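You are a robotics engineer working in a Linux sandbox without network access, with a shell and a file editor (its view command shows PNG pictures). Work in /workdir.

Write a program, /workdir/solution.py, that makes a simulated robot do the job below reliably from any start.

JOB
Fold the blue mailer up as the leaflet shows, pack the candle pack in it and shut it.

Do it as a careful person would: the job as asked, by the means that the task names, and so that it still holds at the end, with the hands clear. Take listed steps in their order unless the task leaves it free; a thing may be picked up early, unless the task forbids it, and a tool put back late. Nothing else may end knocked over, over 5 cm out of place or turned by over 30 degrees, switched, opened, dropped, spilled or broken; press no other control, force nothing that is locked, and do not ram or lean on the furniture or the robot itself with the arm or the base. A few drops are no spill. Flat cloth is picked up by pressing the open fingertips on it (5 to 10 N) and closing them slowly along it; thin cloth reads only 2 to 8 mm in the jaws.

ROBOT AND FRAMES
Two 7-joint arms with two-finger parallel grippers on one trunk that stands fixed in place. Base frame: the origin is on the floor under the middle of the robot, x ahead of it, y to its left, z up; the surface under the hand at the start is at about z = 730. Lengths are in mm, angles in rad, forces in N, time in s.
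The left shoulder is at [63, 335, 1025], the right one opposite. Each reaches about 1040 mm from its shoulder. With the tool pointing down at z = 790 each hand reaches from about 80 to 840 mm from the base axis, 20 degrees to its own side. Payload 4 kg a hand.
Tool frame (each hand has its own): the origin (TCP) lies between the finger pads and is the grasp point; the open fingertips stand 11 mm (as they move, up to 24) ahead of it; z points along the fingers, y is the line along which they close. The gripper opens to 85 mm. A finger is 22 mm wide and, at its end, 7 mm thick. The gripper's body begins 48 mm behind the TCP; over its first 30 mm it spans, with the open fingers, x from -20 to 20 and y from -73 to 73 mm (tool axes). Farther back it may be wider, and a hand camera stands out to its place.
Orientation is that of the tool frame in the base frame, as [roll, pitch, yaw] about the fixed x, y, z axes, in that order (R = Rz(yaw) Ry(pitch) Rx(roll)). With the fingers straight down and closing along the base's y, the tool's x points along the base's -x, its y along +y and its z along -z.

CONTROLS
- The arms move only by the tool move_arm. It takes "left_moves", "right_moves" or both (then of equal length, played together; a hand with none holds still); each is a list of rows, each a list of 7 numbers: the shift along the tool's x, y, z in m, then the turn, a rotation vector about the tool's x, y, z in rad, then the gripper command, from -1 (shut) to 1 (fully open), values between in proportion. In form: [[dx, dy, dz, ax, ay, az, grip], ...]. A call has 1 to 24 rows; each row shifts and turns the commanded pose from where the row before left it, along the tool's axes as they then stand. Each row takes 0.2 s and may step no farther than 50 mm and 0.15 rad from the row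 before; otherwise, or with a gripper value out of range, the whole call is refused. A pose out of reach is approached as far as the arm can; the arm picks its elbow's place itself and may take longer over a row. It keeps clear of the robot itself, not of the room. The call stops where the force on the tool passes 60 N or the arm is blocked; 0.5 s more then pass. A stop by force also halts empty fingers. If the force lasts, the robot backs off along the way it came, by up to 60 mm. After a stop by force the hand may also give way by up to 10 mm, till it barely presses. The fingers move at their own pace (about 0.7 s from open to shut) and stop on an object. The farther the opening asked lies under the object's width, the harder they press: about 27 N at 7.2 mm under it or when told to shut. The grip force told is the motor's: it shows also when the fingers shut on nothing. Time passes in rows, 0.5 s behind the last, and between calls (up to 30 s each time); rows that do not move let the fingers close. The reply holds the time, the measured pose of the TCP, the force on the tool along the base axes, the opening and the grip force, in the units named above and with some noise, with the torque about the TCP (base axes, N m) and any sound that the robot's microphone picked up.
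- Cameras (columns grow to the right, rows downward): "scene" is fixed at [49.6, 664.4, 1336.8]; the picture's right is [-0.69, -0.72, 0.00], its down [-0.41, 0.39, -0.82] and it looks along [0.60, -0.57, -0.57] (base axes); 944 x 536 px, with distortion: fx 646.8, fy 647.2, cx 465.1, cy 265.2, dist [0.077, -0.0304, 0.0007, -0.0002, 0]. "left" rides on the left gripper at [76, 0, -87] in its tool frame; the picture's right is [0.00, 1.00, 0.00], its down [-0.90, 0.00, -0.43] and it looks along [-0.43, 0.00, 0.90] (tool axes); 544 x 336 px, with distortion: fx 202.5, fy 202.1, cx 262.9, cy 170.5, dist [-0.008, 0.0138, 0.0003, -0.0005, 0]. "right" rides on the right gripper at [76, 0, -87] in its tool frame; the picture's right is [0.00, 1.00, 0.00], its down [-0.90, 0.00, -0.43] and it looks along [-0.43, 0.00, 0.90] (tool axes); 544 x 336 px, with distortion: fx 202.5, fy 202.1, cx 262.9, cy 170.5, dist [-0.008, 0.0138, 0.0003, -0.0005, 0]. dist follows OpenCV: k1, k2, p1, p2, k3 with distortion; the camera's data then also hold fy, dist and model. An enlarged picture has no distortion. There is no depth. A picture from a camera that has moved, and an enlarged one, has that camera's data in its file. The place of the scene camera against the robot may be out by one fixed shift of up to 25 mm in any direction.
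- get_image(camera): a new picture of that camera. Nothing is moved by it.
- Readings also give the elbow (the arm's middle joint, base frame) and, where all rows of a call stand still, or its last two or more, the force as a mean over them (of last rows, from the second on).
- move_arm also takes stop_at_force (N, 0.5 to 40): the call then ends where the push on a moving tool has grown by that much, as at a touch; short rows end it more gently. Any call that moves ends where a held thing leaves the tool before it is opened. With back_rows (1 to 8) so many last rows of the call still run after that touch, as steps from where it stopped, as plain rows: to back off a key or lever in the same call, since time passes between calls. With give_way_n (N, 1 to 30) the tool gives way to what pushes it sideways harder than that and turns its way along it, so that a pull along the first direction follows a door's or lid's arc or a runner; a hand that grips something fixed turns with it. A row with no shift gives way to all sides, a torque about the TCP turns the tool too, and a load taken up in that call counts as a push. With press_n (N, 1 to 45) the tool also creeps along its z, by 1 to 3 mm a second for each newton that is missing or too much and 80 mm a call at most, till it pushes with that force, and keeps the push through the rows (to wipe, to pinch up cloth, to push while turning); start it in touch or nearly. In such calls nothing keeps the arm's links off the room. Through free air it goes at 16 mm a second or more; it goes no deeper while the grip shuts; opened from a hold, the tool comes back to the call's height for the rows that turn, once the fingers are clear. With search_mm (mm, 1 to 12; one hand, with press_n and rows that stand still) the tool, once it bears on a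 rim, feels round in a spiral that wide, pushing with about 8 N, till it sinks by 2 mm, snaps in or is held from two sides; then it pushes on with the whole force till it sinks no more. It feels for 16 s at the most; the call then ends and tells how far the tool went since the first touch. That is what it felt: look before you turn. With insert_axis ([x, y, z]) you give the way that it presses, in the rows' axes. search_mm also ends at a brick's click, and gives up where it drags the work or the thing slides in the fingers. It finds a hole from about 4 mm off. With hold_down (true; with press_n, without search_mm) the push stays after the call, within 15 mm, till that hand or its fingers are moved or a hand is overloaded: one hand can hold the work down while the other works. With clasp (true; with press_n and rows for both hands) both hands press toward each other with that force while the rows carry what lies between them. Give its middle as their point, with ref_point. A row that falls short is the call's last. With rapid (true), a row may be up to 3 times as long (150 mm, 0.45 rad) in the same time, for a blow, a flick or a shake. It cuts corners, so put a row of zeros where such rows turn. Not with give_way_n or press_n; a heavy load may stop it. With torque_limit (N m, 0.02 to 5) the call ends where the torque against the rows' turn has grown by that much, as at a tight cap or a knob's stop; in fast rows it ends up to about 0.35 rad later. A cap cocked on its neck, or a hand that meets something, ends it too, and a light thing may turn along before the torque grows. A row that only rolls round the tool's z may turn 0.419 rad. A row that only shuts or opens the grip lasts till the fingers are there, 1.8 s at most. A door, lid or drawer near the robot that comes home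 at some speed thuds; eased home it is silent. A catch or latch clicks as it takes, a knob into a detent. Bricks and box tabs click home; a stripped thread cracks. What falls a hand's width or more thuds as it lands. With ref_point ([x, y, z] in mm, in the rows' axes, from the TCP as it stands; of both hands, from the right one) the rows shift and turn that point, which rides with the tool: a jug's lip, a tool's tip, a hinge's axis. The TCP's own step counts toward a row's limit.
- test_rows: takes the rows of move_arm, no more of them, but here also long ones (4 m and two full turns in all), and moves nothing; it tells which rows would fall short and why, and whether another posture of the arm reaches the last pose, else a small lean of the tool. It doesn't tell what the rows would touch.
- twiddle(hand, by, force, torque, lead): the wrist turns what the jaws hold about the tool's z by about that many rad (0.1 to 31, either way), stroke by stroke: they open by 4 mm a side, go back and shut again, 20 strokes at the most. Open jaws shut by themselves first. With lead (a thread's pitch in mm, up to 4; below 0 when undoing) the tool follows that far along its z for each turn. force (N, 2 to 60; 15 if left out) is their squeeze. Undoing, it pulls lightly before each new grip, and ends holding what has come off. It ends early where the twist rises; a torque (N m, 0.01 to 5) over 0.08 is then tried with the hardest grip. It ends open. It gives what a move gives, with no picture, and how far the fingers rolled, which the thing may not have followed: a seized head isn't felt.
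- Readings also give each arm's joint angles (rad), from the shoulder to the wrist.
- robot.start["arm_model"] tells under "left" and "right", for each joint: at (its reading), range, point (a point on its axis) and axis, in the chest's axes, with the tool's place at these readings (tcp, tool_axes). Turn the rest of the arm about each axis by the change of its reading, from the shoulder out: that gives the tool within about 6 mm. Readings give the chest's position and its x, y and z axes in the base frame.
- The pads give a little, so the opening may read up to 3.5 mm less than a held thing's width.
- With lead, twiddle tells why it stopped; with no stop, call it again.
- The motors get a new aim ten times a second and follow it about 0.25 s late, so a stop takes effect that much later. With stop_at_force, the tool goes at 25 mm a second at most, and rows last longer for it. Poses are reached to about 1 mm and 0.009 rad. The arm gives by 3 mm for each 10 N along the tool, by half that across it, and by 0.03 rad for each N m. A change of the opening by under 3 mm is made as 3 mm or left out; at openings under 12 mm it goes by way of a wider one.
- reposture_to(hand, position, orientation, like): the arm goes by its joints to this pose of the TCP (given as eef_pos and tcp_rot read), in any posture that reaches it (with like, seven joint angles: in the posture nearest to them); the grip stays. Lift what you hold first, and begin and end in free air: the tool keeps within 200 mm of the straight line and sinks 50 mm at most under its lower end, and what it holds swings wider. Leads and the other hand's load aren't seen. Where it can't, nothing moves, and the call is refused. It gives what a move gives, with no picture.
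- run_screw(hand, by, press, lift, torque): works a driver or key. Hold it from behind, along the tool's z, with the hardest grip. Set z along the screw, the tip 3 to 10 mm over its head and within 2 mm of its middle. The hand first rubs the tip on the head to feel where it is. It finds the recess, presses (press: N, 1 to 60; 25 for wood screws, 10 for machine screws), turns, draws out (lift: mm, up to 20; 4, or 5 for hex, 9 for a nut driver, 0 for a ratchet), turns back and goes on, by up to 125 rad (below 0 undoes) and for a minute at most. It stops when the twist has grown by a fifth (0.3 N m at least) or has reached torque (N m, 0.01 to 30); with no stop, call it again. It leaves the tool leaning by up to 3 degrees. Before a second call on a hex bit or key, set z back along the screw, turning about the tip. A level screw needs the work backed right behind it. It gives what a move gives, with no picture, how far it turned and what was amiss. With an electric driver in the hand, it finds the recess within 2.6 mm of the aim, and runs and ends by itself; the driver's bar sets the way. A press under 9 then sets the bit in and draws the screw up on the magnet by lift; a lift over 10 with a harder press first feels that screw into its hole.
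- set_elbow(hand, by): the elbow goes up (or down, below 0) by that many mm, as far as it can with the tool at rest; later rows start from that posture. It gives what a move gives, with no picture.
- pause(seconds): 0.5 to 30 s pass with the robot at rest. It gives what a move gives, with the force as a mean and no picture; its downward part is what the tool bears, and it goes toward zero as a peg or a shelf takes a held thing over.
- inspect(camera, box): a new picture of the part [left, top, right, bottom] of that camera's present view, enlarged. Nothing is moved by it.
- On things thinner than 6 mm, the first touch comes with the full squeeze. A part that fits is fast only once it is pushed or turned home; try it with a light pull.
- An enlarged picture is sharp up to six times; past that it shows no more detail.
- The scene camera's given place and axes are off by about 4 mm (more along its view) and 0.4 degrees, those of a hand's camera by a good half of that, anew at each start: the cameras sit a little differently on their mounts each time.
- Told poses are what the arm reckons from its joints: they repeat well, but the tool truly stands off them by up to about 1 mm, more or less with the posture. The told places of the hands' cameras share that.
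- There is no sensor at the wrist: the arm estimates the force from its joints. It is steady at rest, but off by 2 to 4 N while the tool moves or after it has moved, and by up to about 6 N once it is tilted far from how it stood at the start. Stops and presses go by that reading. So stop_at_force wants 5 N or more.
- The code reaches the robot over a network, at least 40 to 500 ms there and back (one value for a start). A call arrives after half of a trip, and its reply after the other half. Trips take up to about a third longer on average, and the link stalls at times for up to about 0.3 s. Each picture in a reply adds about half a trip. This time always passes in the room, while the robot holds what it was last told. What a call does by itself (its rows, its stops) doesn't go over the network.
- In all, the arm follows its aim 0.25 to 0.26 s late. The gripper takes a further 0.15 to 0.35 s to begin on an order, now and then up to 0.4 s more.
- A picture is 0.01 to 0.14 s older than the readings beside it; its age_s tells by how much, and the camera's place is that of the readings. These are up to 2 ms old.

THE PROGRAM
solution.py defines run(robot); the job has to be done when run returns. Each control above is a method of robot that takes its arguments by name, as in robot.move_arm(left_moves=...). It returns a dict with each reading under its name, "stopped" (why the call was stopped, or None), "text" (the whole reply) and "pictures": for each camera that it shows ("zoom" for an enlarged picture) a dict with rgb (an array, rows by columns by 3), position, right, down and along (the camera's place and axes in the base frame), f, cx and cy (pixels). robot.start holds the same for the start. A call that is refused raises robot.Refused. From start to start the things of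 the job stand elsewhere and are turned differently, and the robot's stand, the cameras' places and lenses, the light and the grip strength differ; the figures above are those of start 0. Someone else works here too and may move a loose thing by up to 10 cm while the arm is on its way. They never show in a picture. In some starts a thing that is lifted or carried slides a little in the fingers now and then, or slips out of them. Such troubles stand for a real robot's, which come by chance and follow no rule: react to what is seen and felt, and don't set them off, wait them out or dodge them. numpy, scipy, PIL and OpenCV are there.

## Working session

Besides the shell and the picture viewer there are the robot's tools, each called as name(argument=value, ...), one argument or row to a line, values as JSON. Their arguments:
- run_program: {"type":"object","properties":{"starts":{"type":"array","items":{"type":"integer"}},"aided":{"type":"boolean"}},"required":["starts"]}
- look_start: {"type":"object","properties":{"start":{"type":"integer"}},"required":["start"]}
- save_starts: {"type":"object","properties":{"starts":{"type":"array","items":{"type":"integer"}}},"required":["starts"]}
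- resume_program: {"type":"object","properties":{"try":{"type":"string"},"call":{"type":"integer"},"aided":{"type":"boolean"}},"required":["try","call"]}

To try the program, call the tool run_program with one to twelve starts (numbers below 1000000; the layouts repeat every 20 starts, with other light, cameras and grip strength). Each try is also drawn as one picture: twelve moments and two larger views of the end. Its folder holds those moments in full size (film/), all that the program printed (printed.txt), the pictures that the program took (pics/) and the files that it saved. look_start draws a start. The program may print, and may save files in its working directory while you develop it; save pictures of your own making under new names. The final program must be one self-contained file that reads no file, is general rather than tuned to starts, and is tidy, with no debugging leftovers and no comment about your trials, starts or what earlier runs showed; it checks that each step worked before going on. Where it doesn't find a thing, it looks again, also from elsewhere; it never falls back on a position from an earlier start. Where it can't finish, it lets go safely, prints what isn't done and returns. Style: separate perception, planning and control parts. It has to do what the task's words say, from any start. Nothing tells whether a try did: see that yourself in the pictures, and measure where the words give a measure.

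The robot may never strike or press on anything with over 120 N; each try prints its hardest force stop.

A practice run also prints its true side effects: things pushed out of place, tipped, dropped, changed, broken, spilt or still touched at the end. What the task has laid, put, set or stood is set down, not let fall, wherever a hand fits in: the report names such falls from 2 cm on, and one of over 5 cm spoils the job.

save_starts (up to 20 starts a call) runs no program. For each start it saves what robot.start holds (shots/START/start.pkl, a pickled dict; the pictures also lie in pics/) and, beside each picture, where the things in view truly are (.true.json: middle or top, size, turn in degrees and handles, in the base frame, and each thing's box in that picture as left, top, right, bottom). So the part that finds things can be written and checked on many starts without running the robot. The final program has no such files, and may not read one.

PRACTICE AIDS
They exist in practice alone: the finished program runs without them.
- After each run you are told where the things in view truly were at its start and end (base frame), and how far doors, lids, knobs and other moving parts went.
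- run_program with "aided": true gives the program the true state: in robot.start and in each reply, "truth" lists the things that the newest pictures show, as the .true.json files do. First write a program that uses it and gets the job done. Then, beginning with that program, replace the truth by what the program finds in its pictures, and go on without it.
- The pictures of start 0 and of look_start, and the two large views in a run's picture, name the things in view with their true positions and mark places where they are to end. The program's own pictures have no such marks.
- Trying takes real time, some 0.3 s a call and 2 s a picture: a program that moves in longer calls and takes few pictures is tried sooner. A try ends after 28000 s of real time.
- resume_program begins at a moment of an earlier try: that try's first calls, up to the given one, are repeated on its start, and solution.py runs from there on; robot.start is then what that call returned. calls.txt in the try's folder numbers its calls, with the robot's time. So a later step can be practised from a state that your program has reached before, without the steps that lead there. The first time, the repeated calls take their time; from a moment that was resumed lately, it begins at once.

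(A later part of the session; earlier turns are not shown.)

```bash
cd /workdir && grep -v " set_ " runs/047_start11019/log.txt | grep -E "slide_blank|stand_ear|PRINT|take_ear|raise_back|REFUSED" | cut -c1-210 | sed -n '8,44p'; echo; grep -E "slide_blank" runs/047_start216/log.txt | grep -v set_ | sed 's/q\[[^]]*\]//g' | cut -c1-150 | tail -8
```

```text
   look stand_ear_up:1086 [506.6 205.2   8.1] moved [1.3 1.  0. ] q0.92 0.2s err[ 0.3 -0.2 -0. ] 
[31] stand_ear_up:1087  t=50 L(101,79,2) F(4,-1,4) w85.0 q[-35,90,-93,128,90,93,-11,1031] 
[32] stand_ear_up:1088  t=53 L(108,79,3) F(1,-1,1) w84.7 q[-35,89,-93,129,90,93,-13,1035] -> bm=(2,1,1|-0,0) lbe=11
[33] stand_ear_up:1089  t=56 L(54,80,39) F(2,-1,0) w85.0 q[-36,86,-97,119,86,94,-1,1058] -> lbe=83
[34] stand_ear_up:1090  t=57 L(54,80,22) F(4,-4,1) w85.0 q[-48,96,-101,120,87,88,11,988] 
[35] stand_ear_up:1091  t=59 L(91,81,22) F(-3,1,0) w3.3 q[-49,94,-102,127,85,87,4,1001] -> bm=(1,1,1|-0,0) lbe=89
[36] slide_blank:1065  t=61 L(83,63,41) F(2,39,16) w4.4 q[-34,81,-91,104,66,91,4,1094] -> bm=(4,-10,8|2,4) bw=12 lbe=102 rbe=3 rfe=4 row=5
[37] slide_blank:1066  t=64 R(-59,-203,191) F(1,-3,-2) q[-21,69,-98,98,62,64,12,1181] -> bm=(6,0,3|5,1) bw=11 fw=2 lbe=109 lfe=1 rbe=1 row=0
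[38] slide_blank:1068  t=69 L(-15,92,31) F(0,0,0) w3.3 q[-67,100,-96,124,97,63,143,959] -> bm=(-100,38,3|-118,2) bw=12 lbe=69 lid=-1
[39] slide_blank:1072  t=71 L(101,72,27) F(0,1,0) w22.0 q[-52,91,-95,101,74,76,145,1026] -> bm=(-22,-35,2|-15,0) bw=0 fw=1 lbe=60 lid=0 tf=1
[40] slide_blank:1073  t=73 L(146,66,127) F(-1,1,-2) w22.0 q[-56,83,-103,95,64,85,150,1086] 
[41] slide_blank:1074 repo t=78 L(207,-48,190) F(0,2,0) w22.0 q[-75,80,-111,101,50,92,55,1103] 
[43] slide_blank:1074  t=80 R(212,-12,191) F(1,2,1) q[-23,65,-99,110,64,59,1,1205] 
   look slide_blank:1075 [ 407.6  227.9 -110.1] moved [-22.4 -34.5 -15.1] q0.93 5.8s back=0 lbe=60 err[-0.3  0.2 -0.1] 
PRINT Could not slide the blank into reach: it is not in its place
[57] slide_blank:1056  t=101 L(186,-100,190) F(0,1,-0) w38.1 q[-81,79,-111,103,47,92,59,1110] 
[58] slide_blank:1056  t=103 R(208,45,191) F(-1,0,2) w16.1 q[-20,56,-91,113,57,48,1,1267] 
   look slide_blank:1057 [ 407.6  227.6 -110.1] moved [ 0.3 -0.  -0. ] q0.93 0.2s err[ 0.1  0.3 -0.1] 
[62] take_ear:1096 repo t=109 L(165,114,129) F(-0,1,0) w38.1 q[-26,67,-48,48,19,101,17,1195] 
[64] take_ear:1097  t=112 L(134,98,73) F(1,2,-1) w27.9 q[-34,79,-76,61,44,98,-0,1112] 
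   look take_ear:1098 [ 407.6  227.5 -110. ] moved [0.  0.  0.1] q0.90 0.3s err[ 0.   0.3 -0.1] 
[67] take_ear:1099  t=113 L(103,81,19) F(0,2,0) w27.9 q[-36,82,-74,70,46,89,-4,1087] 
[68] take_ear:1100  t=115 L(103,81,19) F(-0,2,0) w3.3 q[-36,82,-74,70,46,89,-4,1087] -> lbe=61
[69] slide_blank:1064  t=118 R(29,26,8) F(5,0,22) q[12,83,-75,109,128,59,-37,1082] -> bm=(0,-1,1|0,0)
[70] slide_blank:1065  t=121 L(87,69,29) F(4,5,-5) w3.3 q[-16,54,-57,121,90,63,-85,1274] -> bm=(-1,-1,1|0,0) bw=26 lbe=111
[71] slide_blank:1066  t=123 R(208,44,190) F(-0,1,1) q[-18,68,-103,113,70,63,-9,1186] -> bm=(2,-2,2|1,1) bw=24
[72] slide_blank:1068  t=126 L(102,71,31) F(-1,-2,1) w3.3 q[-63,68,-65,124,87,19,-37,1190] -> bm=(5,10,3|5,1) bw=26 lbe=68
[73] slide_blank:1072  t=128 L(102,73,27) F(-0,-0,-0) w22.0 q[-51,71,-71,101,53,52,-21,1170] -> bm=(-11,-22,4|-9,2) bw=8 lbe=64
[74] slide_blank:1073  t=129 L(146,66,128) F(-0,0,0) w22.0 q[-58,64,-81,96,44,66,-15,1214] -> bm=(-11,-22,2|-9,0) row=1
[75] slide_blank:1074 repo t=133 L(207,-48,190) F(-1,2,-0) w22.0 q[-75,81,-112,101,50,92,55,1100] 
[77] slide_blank:1074  t=136 R(212,-12,190) F(1,-1,2) q[-21,70,-104,109,68,66,-1,1172] 
   look slide_blank:1075 [ 419.4  215.5 -103.8] moved [-11.1 -21.7  -8.8] q0.93 3.1s back=8 lbe=64 err[-0.5  0.2 -0.1] 
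REFUSED reposture_to it found no way there; nothing moved
[80] take_ear:1096  t=142 L(150,128,131) F(0,2,-0) w22.0 q[-16,74,-50,29,28,117,19,1145] left hand out of reach, approached as far as the arm can: row 11 (row 11: joint 6 at its end (1 is at the shoulder); shor
PRINT Could not raise the back wall: out of reach
PRINT The left hand was held up while leaving: out of reach
REFUSED reposture_to it found no way there; nothing moved

[37] slide_blank:1065  t=66 L(86,68,29) F(3,2,-0) w3.2  -> bw=26 lbe=111
[38] slide_blank:1066  t=69 R(213,-6,190) F(0,-1,-1)  -> bm=(0,0,2|0,1) bw=25 fw=1
[39] slide_blank:1068  t=71 L(117,137,32) F(-4,-2,4) w3.2  -> bm=(-15,76,2|1,0) bw=36 lbe=65
[40] slide_blank:1072  t=73 L(101,73,28) F(-1,-1,2) w22.0  -> bm=(-5,-20,2|-3,0) bw=14 lbe=62 lid=2 tf=2
[41] slide_blank:1073  t=75 L(146,67,128) F(-1,-0,1) w22.0  
[42] slide_blank:1074 repo t=80 L(210,-30,190) F(-2,-1,2) w22.0  
[44] slide_blank:1074  t=82 R(211,-30,189) F(3,-1,-1)  
   look slide_blank:1075 [459.6 170.2 -92.5] moved [ -5.6 -20.4  -2.5] q0.79 3.2s back=15 lbe=62 err[-0.3 -0.1  0.2] 
```

```bash
cd /workdir && wc -l src/*.py && ls runs | tail -20
```

```text
  149 src/1_geometry.py
  321 src/2_perception.py
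  261 src/3_planning.py
  131 src/4_control.py
  502 src/5_job.py
 1364 total
045_start228
045_start232
045_start234
045_start239
046_start1001
046_start10018
046_start11019
046_start12000
046_start2002
046_start3003
046_start4004
046_start5005
046_start6006
046_start7007
046_start8008
046_start9009
047_start1001
047_start11019
047_start216
047_start4004
```

```bash
cd /workdir && cat src/5_job.py
```

```text
# ================================================================ control: the job

class Job:
    """Runs the steps in the leaflet's order. Each looks first, checks its result and is repeated if it failed."""

    TRIES = 4

    def __init__(self, robot):
        self.robot, self.arms, self.eyes = robot, Arms(robot), Eyes(robot)
        self.box, self.folds = Frame(450, 50, -90), dict(FLAT)
        self.home = self.span = self.pack = self.holder = None
        self.worked, self.tries = (), 0

    def steps(self):
        """Each step with what it is for and the folds that it works on."""
        return [('find the mailer', self.survey, ()),
                ('slide the blank into reach', self.slide_blank, ('back', 'left back ear')),
                ('raise the back wall', self.raise_back, ('back', 'left back ear', 'right back ear')),
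                ('raise the front wall', self.raise_front, ('front',)),
                *((f'turn in the {hand} ears', partial(self.turn_ears, hand), (f'{hand} back ear', f'{hand} front ear'))
                  for hand in ('right', 'left')),
                *((f'roll in the {hand} side', partial(self.roll_side, hand), (f'{hand} outer', f'{hand} inner'))
                  for hand in ('left', 'right')),
                ('put the candle pack in', self.put_pack, ()),
                ('fold the tuck flap', self.crease_flap, ('flap',)),
                ('fold the wings and shut the lid', self.shut_lid, ('lid', 'flap', 'left wing', 'right wing'))]

    def run(self, first=0):
        steps = self.steps()[first:]
        for index, (name, step, self.worked) in enumerate(steps):
            for self.tries in range(self.TRIES):
                try:
                    if self.tries and self.home:
                        self.find_mailer()
                    step()
                    break
                except (Failed, self.robot.Refused) as trouble:
                    print(f'Could not {name}: {trouble}')
                    self.let_go()
            else:
                print('Not done:', '; '.join(name for name, *_ in steps[index:]))
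                return
        print('The mailer is folded, packed and shut.')

    # ---------------------------------------------------------------- moving and looking

    def go(self, step=45, touch=None, **paths):
        self.arms.move({hand: [way if isinstance(way, Pose) else self.box.pose(hand, way)
                               for way in (path if isinstance(path, list) else [path])]
                        for hand, path in paths.items()}, step, touch)

    def do(self, hand, path, step=45):
        self.go(step, **{hand: path})

    def both(self, path, step=45):
        self.go(step, left=path, right=path)

    def roll(self, hand, azimuth):
        self.arms.roll(hand, self.box.pose(hand, VIEW._replace(azimuth=azimuth)).turn[0])

    def stand_by(self, hand, way=VIEW):
        """Brings a free hand to where it sees the mailer, in a posture that suits the work ahead."""
        self.arms.posture(hand, self.square().pose(hand, way))

    def square(self):
        return self.box._replace(yaw=-90)

    def overview(self, way=VIEW):
        for hand in HANDS:
            self.stand_by(hand, way)

    def let_go(self):
        """Takes the load off the hands, opens them, draws them back and lifts them clear."""
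        self.holder = None
        for hand in HANDS:
            aim, clear = self.arms.actual(hand), self.square().pose(hand, HIGH_VIEW)
            loose = aim._replace(opening=min(max(aim.opening, self.arms.opening(hand) + 16), OPEN))
            back = loose._replace(tip=loose.tip - 60 * tool_axes(loose.turn)[:, 2])
            clear = Pose(clear.tip, vec(aim.turn[0], *clear.turn[1:]), loose.opening)
            high = clear._replace(tip=vec(*back.tip[:2], clear.tip[2]))
            for path in ([aim] + [loose] * 4 + [back], [high], [clear]) if aim.tip[2] < TABLE + 185 else ([clear],):
                try:
                    self.do(hand, path, 30)
                    self.arms.set_elbow(hand)
                except (Failed, self.robot.Refused) as trouble:
                    print(f'The {hand} hand was held up while leaving: {trouble}')

    def look(self, doubtful=()):
        """Measures the mailer's place and folds; returns how far it is from where it was expected."""
        expected = self.box
        self.box, self.folds = self.eyes.mailer(self.eyes.views(), self.box, self.folds, doubtful)
        return self.box.gap(expected)

    def find_mailer(self):
        """Looks for the mailer from high up, and from other places if it isn't seen."""
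        for shift in (0, -130, 130):
            for hand in HANDS:
                self.arms.posture(hand, Frame(self.box.x, self.box.y + shift, -90).pose(hand, HIGH_VIEW))
            with suppress(Failed):
                self.box, self.folds = self.eyes.mailer(self.eyes.views(), self.home and self.box, self.folds, self.worked)
                return
        raise Failed('the mailer is not in sight')

    def see_pack(self, bottom=0):
        """Looks at the pack with the right hand's camera; tells whether it was seen."""
        pack = self.eyes.pack(*self.eyes.views(['right']), self.span, bottom)
        self.pack = pack or self.pack
        return bool(pack)

    def find_pack(self):
        """Looks for the pack where it was last seen, then from several places along the table."""
        others = [Frame(np.mean(self.span), self.home.y - by, 0) for by in (250, 130, 370, 0)]
        for place in filter(None, [self.pack, *others]):
            self.arms.posture('right', place._replace(yaw=-90).pose('right', PACK_VIEW))
            if self.see_pack():
                return
        raise Failed('the candle pack is not in sight')

    def pack_place(self):
        """The pack's X and Y in the mailer's frame."""
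        return self.box.local(self.pack.world((0, 0, 0)))[:2]

    def confirm(self, within=6):
        """A last look before a hand touches."""
        self.require(self.look() < within, 'the mailer has moved')

    @staticmethod
    def require(condition, trouble):
        if not condition:
            raise Failed(trouble)

    def pinch(self, hand, way, what):
        self.do(hand, [way] * 3, 15)
        self.require(self.arms.pinches_card(hand), f'{what} is not between the fingers')

    def hold_front(self, hand):
        """Has this hand pinch the front wall; the other one lets go of it afterwards."""
        if self.holder == hand and self.arms.pinches_card(hand):
            return
        self.stand_by(hand)
        self.look()
        self.do(hand, drawn_back(front_grip(30), 60)._replace(opening=30))
        self.confirm()
        self.do(hand, front_grip(30), 30)
        self.pinch(hand, front_grip(), 'the front wall')
        self.release_front()
        self.holder = hand

    def release_front(self):
        if self.holder:
            self.do(self.holder, [front_grip(0, 36)] + [front_grip(24, 36)] * 3
                    + [drawn_back(front_grip(24, 36), 60), VIEW], 30)
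        self.holder = None

    def regrip_front(self):
        """Sets the holding hand anew where the mailer has shifted in it."""
        loose = self.box.pose(self.holder, front_grip(24))
        self.do(self.holder, [front_grip()] + [loose] * 3)
        self.look()
        self.do(self.holder, front_grip(24))
        self.pinch(self.holder, front_grip(), 'the front wall')

    def carry(self, route):
        """Slides the mailer along by its front wall, which the left hand holds."""
        self.do('left', [place.pose('left', front_grip()) for place in route], 15)
        self.box = route[-1]
        self.stand_by('right')
        if self.look() > 3:
            self.regrip_front()

    def make_room(self):
        """Moves the mailer where it has come too near to the robot or the pack."""
        self.find_pack()
        goal = folding_place(self.home, self.span, self.pack, 150)
        if goal.x > self.box.x + 20 or pack_clearance(np.array(self.box), self.pack, FOLDING_ZONES) < 6:
            self.carry(sliding_route(self.box, goal, self.span, self.pack))

    # ---------------------------------------------------------------- the steps

    def survey(self):
        self.find_mailer()
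        middle, views = Frame(*self.box.world((0, 40, 0))[:2], -90), []
        for way in (Way(140, -40, 170, 250, 12, 20), Way(140, 40, 170, 115, 22, 15), HIGH_VIEW):
            self.go(**{hand: middle.pose(hand, way) for hand in HANDS})
            views += self.eyes.views()
        self.eyes.calibrate(views, self.box)
        self.span = self.eyes.table_span(views, self.box)
        self.home = self.box

    def slide_blank(self):
        """Uses a back ear as a handle: lifts the lid off the table by it and slides the blank into place.
        The ear is kept off a right angle while it turns the wall, as it would twist in a weak pinch there."""
        self.find_pack()
        self.overview()
        self.look()
        route = sliding_route(self.box, folding_place(self.home, self.span, self.pack, 200), self.span, self.pack)
        handle, hold = partial(ear_handle, self.box), blank_hold(self.box)
        if self.folds['left back ear'] < 30:
            self.stand_ear_up(hold)
        else:
            self.take_ear(handle)
            self.do('right', [hold._replace(z=50), hold._replace(z=15), hold], 30)
        self.do('left', [handle(wall, 111) for wall in np.linspace(self.folds['back'], 28, 4)])
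        self.do('right', [drawn_back(hold, 40), self.square().pose('right', VIEW)])
        grips = map(handle, range(30, 46, 3), (100, 90, 90, 80, 70, 62))
        self.do('left', [place.pose('left', grip) for place, grip in zip(route, grips)], 20)
        self.box = route[-1]
        self.folds.update({'back': 18, 'left back ear': 58})
        self.require(self.arms.pinches_card('left'), 'the back ear slipped out')
        self.do('left', [handle(35, 62), handle(22, 62)] + [handle(20, 65, 22)] * 3, 20)
        self.do('left', [drawn_back(handle(20, 65, 22), 110)])
        self.overview()
        self.require(self.look(self.worked) < 50, 'it is not in its place')
        self.require(self.folds['back'] > 8, 'the back wall is not creased')

    def stand_ear_up(self, hold):
        """Holds the blank down with the right hand, lifts the left back ear by its edge and pinches it."""
        pad = partial(ear_pad, self.box)
        press, crack, stand = edge_lift(92.4, 53.1, 4.5 + 0.7 * self.tries)
        self.arms.posture('left', self.box.pose('left', pad(155, 150)))
        self.go(left=pad(155, 60), right=hold._replace(z=50))
        self.confirm()
        self.do('right', hold, 15)
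        self.confirm(15)
        self.do('left', [pad(*p) for p in press], 20)
        self.do('left', [pad(*p) for p in crack], 8)
        self.do('left', [pad(*p) for p in stand], 8)
        self.do('left', ear_handle(self.box, 0, 90, OPEN, 40), 15)
        self.pinch('left', ear_handle(self.box, 0, 90), 'the back ear')

    def take_ear(self, grip):
        """Pinches the left back ear where it stands."""
        wall, ear = self.folds['back'], self.folds['left back ear']
        self.arms.posture('left', self.box.pose('left', drawn_back(grip(wall, ear, 28), 130)))
        self.do('left', drawn_back(grip(wall, ear, 28), 65))
        self.confirm()
        self.do('left', grip(wall, ear, 28), 25)
        self.pinch('left', grip(wall, ear), 'the back ear')

    def raise_back(self):
        """Overfolds the wall by its ear and waits for the crease to set, so that it springs back to upright."""
        self.take_ear(ear_grip)
        self.do('left', [ear_swing(wall) for wall in np.linspace(self.folds['back'], 56, 5)[1:]])
        self.arms.set_elbow('left', 1075 + 0.8 * self.box.y)
        self.do('left', [ear_swing(wall) for wall in range(64, 137, 8)])
        self.do('left', [ear_swing(wall) for wall in (143, 150, 152)])
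        self.folds.update({'back': 86, 'left back ear': 5, 'right back ear': -12})
        self.require(self.arms.pinches_card('left'), 'the back ear slipped out')
        self.arms.wait(30)
        self.do('left', [ear_grip(*s) for s in ((143, -22), (130, -12), (115, 0), (100, 8), (92, 10))])
        self.do('left', [ear_grip(92, 10, 30)] * 3)
        self.do('left', [drawn_back(ear_grip(92, 10, 30), 70), VIEW])
        self.look(self.worked)
        self.require(self.folds['back'] > 74, 'it does not stay up')

    def raise_front(self):
        """Presses the base down, lifts the wall by its edge, overfolds it and keeps hold of it."""
        self.stand_by('left')
        self.stand_by('right', SIDE_VIEW)
        self.look()
        hold = Way(15, 18, 16, 270, 37, -7)
        press, crack, stand = edge_lift(56.5, 54.5, 6 + 0.7 * self.tries)
        self.go(left=front_pad(122, 70), right=drawn_back(hold, 100))
        self.confirm()
        self.do('right', hold)
        self.do('right', hold._replace(u=18, y=13, z=-13), 12)
        self.arms.bear('right', rot(Z, self.box.yaw) @ vec(0, 5, 42))
        self.confirm(15)
        self.do('left', [front_pad(*p) for p in press], 20)
        self.do('left', [front_pad(*p) for p in crack], 8)
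        self.do('left', [front_pad(*p, tilt) for p, tilt in zip(stand, (0, 0, 0, 0, -6, -12))], 8)
        self.do('left', [front_push(118)] * 4)
        self.do('left', [front_push(wall) for wall in range(130, 161, 10)], 12)
        self.arms.wait(15)
        self.do('left', [front_push(wall) for wall in range(150, 79, -10)], 15)
        self.do('left', front_grip(30))
        self.pinch('left', front_grip(), 'the front wall')
        self.holder = 'left'
        self.folds.update({'front': 90, 'left front ear': -25, 'right front ear': -25})
        self.do('right', [hold, drawn_back(hold, 100), SIDE_VIEW])

    def turn_ears(self, hand):
        """Pushes each ear nearly flat against its wall, so that it springs back to a right angle."""
        self.hold_front(OTHER[hand])
        if hand == 'right':
            self.make_room()
        for end in ('back', 'front'):
            if self.folds[f'{hand} {end} ear'] < 70:
                self.stand_by(hand)
                self.look()
                first = ear_push(end, -40)
                self.do(hand, [drawn_back(first, 75), first])
                self.do(hand, [ear_push(end, ear) for ear in np.linspace(-20, 167, 13)], 15)
                self.arms.wait(2)
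                self.do(hand, [ear_push(end, ear) for ear in np.linspace(150, 70, 5)], 20)
                self.do(hand, [drawn_back(ear_push(end, 70), 80), VIEW])
                self.folds[f'{hand} {end} ear'] = 85
        self.look(self.worked)
        self.require(min(self.folds[ear] for ear in self.worked) >= 70, 'an ear stands out')

    def roll_side(self, hand):
        holder = OTHER[hand]
        self.hold_front(holder)
        if hand == 'right':
            self.make_room()
        self.stand_by(hand, SIDE_VIEW)
        self.look()
        self.do(holder, front_grip(0, 25), 8)
        if self.folds[hand + ' outer'] < 25:
            self.crease_side(hand)
        if self.folds[holder + ' inner'] < 60:
            self.straighten_back(hand)
        self.stand_by(hand, SIDE_VIEW)
        self.look()
        self.tuck_side(hand)
        self.do(holder, front_grip(0, 31), 8)
        self.folds.update({f'{hand} {part}': 90 for part in ('outer', 'top', 'inner', 'front ear', 'back ear')})
        self.folds.update(back=90, front=90)
        self.look()
        self.require(self.arms.clicked, 'the tabs did not click')

    def crease_side(self, hand):
        """Tips the mailer to get a finger under the side, pulls the side upright and creases its top inward."""
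        holder = OTHER[hand]
        self.do(hand, side_pad(235, 130, 0))
        for _ in range(3):
            tipped = turned(front_grip(0, 36), vec(95.6, 0, 0), rot(Y, 5))
            self.go(**{hand: side_pad(225, 45, 30), holder: tipped})
            self.do(hand, [side_pad(218, 12, 30), side_pad(199, 10, 30)], 20)
            self.do(holder, [front_grip(), front_grip(0, 25)], 10)
            self.do(hand, [side_scoop(18), side_grip(15, 60, 40)], 15)
            self.do(hand, [side_grip(15, 60)] * 3)
            if self.arms.pinches_card(hand):
                break
            self.do(hand, side_pad(235, 130, 0))
            self.regrip_front()
        self.require(self.arms.pinches_card(hand), 'the side is not between the fingers')
        self.do(hand, [side_grip(*s) for s in ((25, 60), (35, 62), (50, 70), (70, 85), (88, 103))], 15)
        self.require(self.arms.pinches_card(hand), 'the side slipped out')
        self.do(hand, [side_crease(88, 103)] * 2)
        self.do(hand, [side_crease(91, total) for total in range(110, 211, 20)], 12)
        self.do(hand, [side_crease(*s) for s in ((88, 185), (78, 160), (65, 135, 5), (52, 112, 15), (38, 88, 30))], 15)
        self.do(hand, [side_crease(38, 88, 30)._replace(z=125), SIDE_VIEW])
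        self.folds.update({hand + ' outer': 43, hand + ' top': 40, hand + ' inner': 12})

    def straighten_back(self, hand):
        """Nudges the open lid forward, so that the back wall stands upright and its ears clear the side."""
        def behind(u, y, z):
            return Way(u, y, z, 270, 0, 0, 40)

        self.do(hand, [behind(120, 0, 235), behind(45, 170, 235), behind(45, 170, 185)])
        self.do(hand, behind(45, 35, 188), 25)
        self.do(hand, behind(45, 110, 188), 12)
        self.do(hand, [behind(45, 110, 240), behind(180, 0, 240)])
        self.folds['back'] = 88

    def tuck_side(self, hand):
        """Rolls the inner wall over and down between the fingers, squeezes it and presses its tabs home."""
        self.arms.clicked = False
        self.do(hand, [side_pad(200, 125, 30), side_push(44, 60, 42, 40)])
        self.do(hand, side_push(44, 90, 42, 27), 20)
        self.do(hand, [side_push(*s) for s in ((50, 112, 42, 27), (58, 128, 42, 28), (70, 152, 40))], 12)
        self.do(hand, [side_push(80, 170, 32), side_push(88, 185, 22)], 12)
        self.do(hand, [side_pad(97.8, 38, 10), side_pad(97.8, 24, 0), side_pad(97.8, 8, 0)], 8)
        self.do(hand, [side_pad(97.3, 8, 0, 28)] * 2)
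        self.do(hand, [side_pad(92.3, 8, 0, 0)] * 4)
        self.do(hand, [side_pad(92.3, 8, 0, 0)] + [side_pad(106, 8, 0, 28)] * 3)
        self.do(hand, [side_pad(106, 72, 0, 28), side_pad(86, 72, 0, 0, 0), side_pad(86, 64, 0, 0, 0)])
        self.do(hand, side_pad(86, 44, 0, 0, 0), 4)
        self.do(hand, [side_pad(86, 100, 0, 0), SIDE_VIEW])

    def put_pack(self):
        self.release_front()
        self.stand_by('left')
        self.find_pack()
        if (np.abs(self.pack_place()) < (30, 25)).all():
            self.retake_pack()
        else:
            self.bring_pack()
        self.confirm()
        self.require(self.see_pack(86) and self.arms.grips_pack('right'), 'it slipped out')
        u = self.box.local(self.arms.aim['right'].tip)[0] - self.pack_place()[0]
        self.do('right', over_base(u, -8, 80), 30)
        self.go(12, 9, right=over_base(u, -5, 17))
        height = self.box.local(self.arms.aim['right'].tip)[2] + 6
        self.do('right', [over_base(u, -5, height, 64)] * 3)
        self.do('right', [over_base(u, -8, 70, 64), over_base(0, -25, 130, 64)], 30)
        self.look()
        self.require(self.see_pack(CARD) and abs(self.pack_place()[0]) < 6, 'it is not in the middle')
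        self.do('right', VIEW)

    def bring_pack(self):
        """Takes the pack from the table and carries it round the open lid to over the base."""
        self.do('right', over_pack(self.box, self.pack, 150, 80, 15))
        for _ in range(4):
            expected = self.pack
            self.do('right', over_pack(self.box, self.pack, 65, 80))
            self.require(self.see_pack(), 'it is no longer under the hand')
            if np.hypot(self.pack.x - expected.x, self.pack.y - expected.y) < 8:
                break
        at = partial(over_pack, self.box, self.pack)
        self.do('right', [at(50, 80), at(25, 80)] + [at(14)] * 4)
        self.require(self.arms.grips_pack('right'), 'it is not between the fingers')
        self.do('right', at(45), 15)
        u, y = self.pack_place()
        lifted = Way(max(u, 215), y - 30, 160, self.arms.aim['right'].turn[0] - self.box.yaw)
        self.do('right', [lifted, over_base(235, -25, 160), over_base(150, -25, 110), over_base(0, -20, 100)], 30)

    def retake_pack(self):
        """Lifts the pack out of the mailer again."""
        self.do('right', [over_base(100, -25, 150, 70), over_base(0, -25, 130, 70)])
        self.require(self.see_pack(CARD), 'it is not seen in the mailer')
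        u, y = self.pack_place()
        self.do('right', [over_base(u, y - 3, 70, 70), over_base(u, y, 25, 70)] + [over_base(u, y, 17)] * 4, 30)
        self.require(self.arms.grips_pack('right'), 'it is not between the fingers')
        self.do('right', [over_base(u, -8, 80), over_base(0, -20, 100)], 20)

    def crease_flap(self):
        """Slides the mailer to where it is shut and bends the tuck flap, which springs most of the way back."""
        self.hold_front('left')
        self.carry([closing_place(self.home, self.span)])
        self.do('left', front_grip(0, 28), 8)
        near = flap_grip(0, self.folds['flap'], 40)
        self.do('right', [drawn_back(near, 70)._replace(u=170), drawn_back(near, 70), near])
        self.pinch('right', near._replace(opening=0), 'the flap')
        self.do('right', [flap_grip(-flap / 9, flap) for flap in (15, 30, 45, 60, 78)])
        self.require(self.arms.pinches_card('right'), 'the flap slipped out')
        self.do('right', [flap_grip(0, flap) for flap in (55, 35, 20)])
        off = flap_grip(0, 24, 30)
        self.do('right', [off] * 3 + [drawn_back(off, 60), HIGH_VIEW])
        self.release_front()
        self.folds['flap'] = 28

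    def shut_lid(self):
        self.overview(VIEW._replace(z=220))
        self.look()
        if self.folds['lid'] < 50:
            self.enter_wings()
        elif not flap_is_in(self.folds):
            self.meet_flap()
        if not flap_is_in(self.folds):
            self.enter_flap()
        else:
            self.stand_by('right', SIDE_VIEW)
            self.do('right', lid_push(self.folds['lid'], -30), 30)
        self.do('right', [lid_push(84), lid_push(90), lid_push(90, 11)], 8)
        self.arms.wait(8)
        self.require(self.arms.lag('right') < 9, 'the lid does not go down')
        self.do('right', [lid_push(90, -30), SIDE_VIEW], 20)
        self.stand_by('left', SIDE_VIEW)
        self.do('left', LOW_VIEW)
        self.folds.update(lid=90, flap=90)
        self.look(('lid', 'flap'))
        self.require(self.folds['lid'] > 79 and flap_is_in(self.folds), 'the lid does not stay down')
        self.do('left', SIDE_VIEW)

    def enter_wings(self):
        """Each hand folds a wing; together they swing the lid until the wings are between the side walls."""
        lid, wing = self.folds['lid'], np.mean([self.folds[hand + ' wing'] for hand in HANDS])
        near = wing_grip(lid, wing, 30)
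        self.both(drawn_back(near, 70), 30)
        self.confirm()
        self.both([near] + [near._replace(opening=0)] * 3, 30)
        self.require(all(map(self.arms.pinches_card, HANDS)), 'a wing is not between the fingers')
        self.both([wing_grip(*s) for s in np.linspace((lid, wing), (0, 96), 5)[1:]])
        for hand in HANDS:
            self.arms.set_elbow(hand, 1195)
        self.both([lowered(wing_grip(lid, 95), 3) for lid in (10, 20, 28)])
        self.both([lowered(wing_grip(lid, 95), 4) for lid in (36, 42, 46)])
        self.folds.update({'lid': 47, 'flap': 33, 'left wing': 88, 'right wing': 88})
        self.require(all(map(self.arms.pinches_card, HANDS)), 'a wing slipped out')
        loose = wing_grip(46, 92, 14)
        leave = [lowered(wing_grip(46, 94), 1)] + [loose] * 3 + [drawn_back(loose, 45)]
        self.do('left', leave, 30)
        self.meet_flap()
        self.do('right', leave + [Way(170, -60, 170, 90, 28, -10, 26)], 30)
        self.roll('right', 180)

    def meet_flap(self):
        """Sets the left hand on the flap, where it keeps the lid from springing open."""
        touch = flap_push(self.folds['lid'], self.folds['flap'])
        self.do('left', Way(130, -70, 195, 60, 25, -30, 30), 30)
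        self.do('left', [drawn_back(touch, 50), touch], 25)

    def enter_flap(self):
        """The left hand folds the flap in behind the front wall while the right one keeps the mailer from sliding."""
        folding = np.linspace((self.folds['lid'] + 2, self.folds['flap']), (56, 113), 6)[1:]
        self.look()
        self.roll('right', 270)
        self.arms.set_elbow('right', 1200)
        self.do('right', [backstop(150, 70, 130), backstop(60, 95, 70), backstop(0, 85, 38), backstop(-12, 70.5, 34)], 30)
        self.do('left', [flap_push(*s) for s in folding], 6)
        self.do('left', [astride(-43, 74), astride(-44, 68), astride(-45.5, 62)], 4)
        self.do('right', [backstop(-12, 85, 38), backstop(60, 95, 80), lid_push(66, -30), lid_push(68)], 30)
        self.do('right', lid_push(77), 8)
        self.folds.update(lid=70, flap=100)
        self.require(self.arms.lag('right') < 11, 'the flap is caught on the front wall')
        self.do('left', [astride(-58, 66, 80)] * 2 + [astride(-58, 130, 80), VIEW._replace(azimuth=0, lean=10)], 30)


def run(robot):
    Job(robot).run()
```

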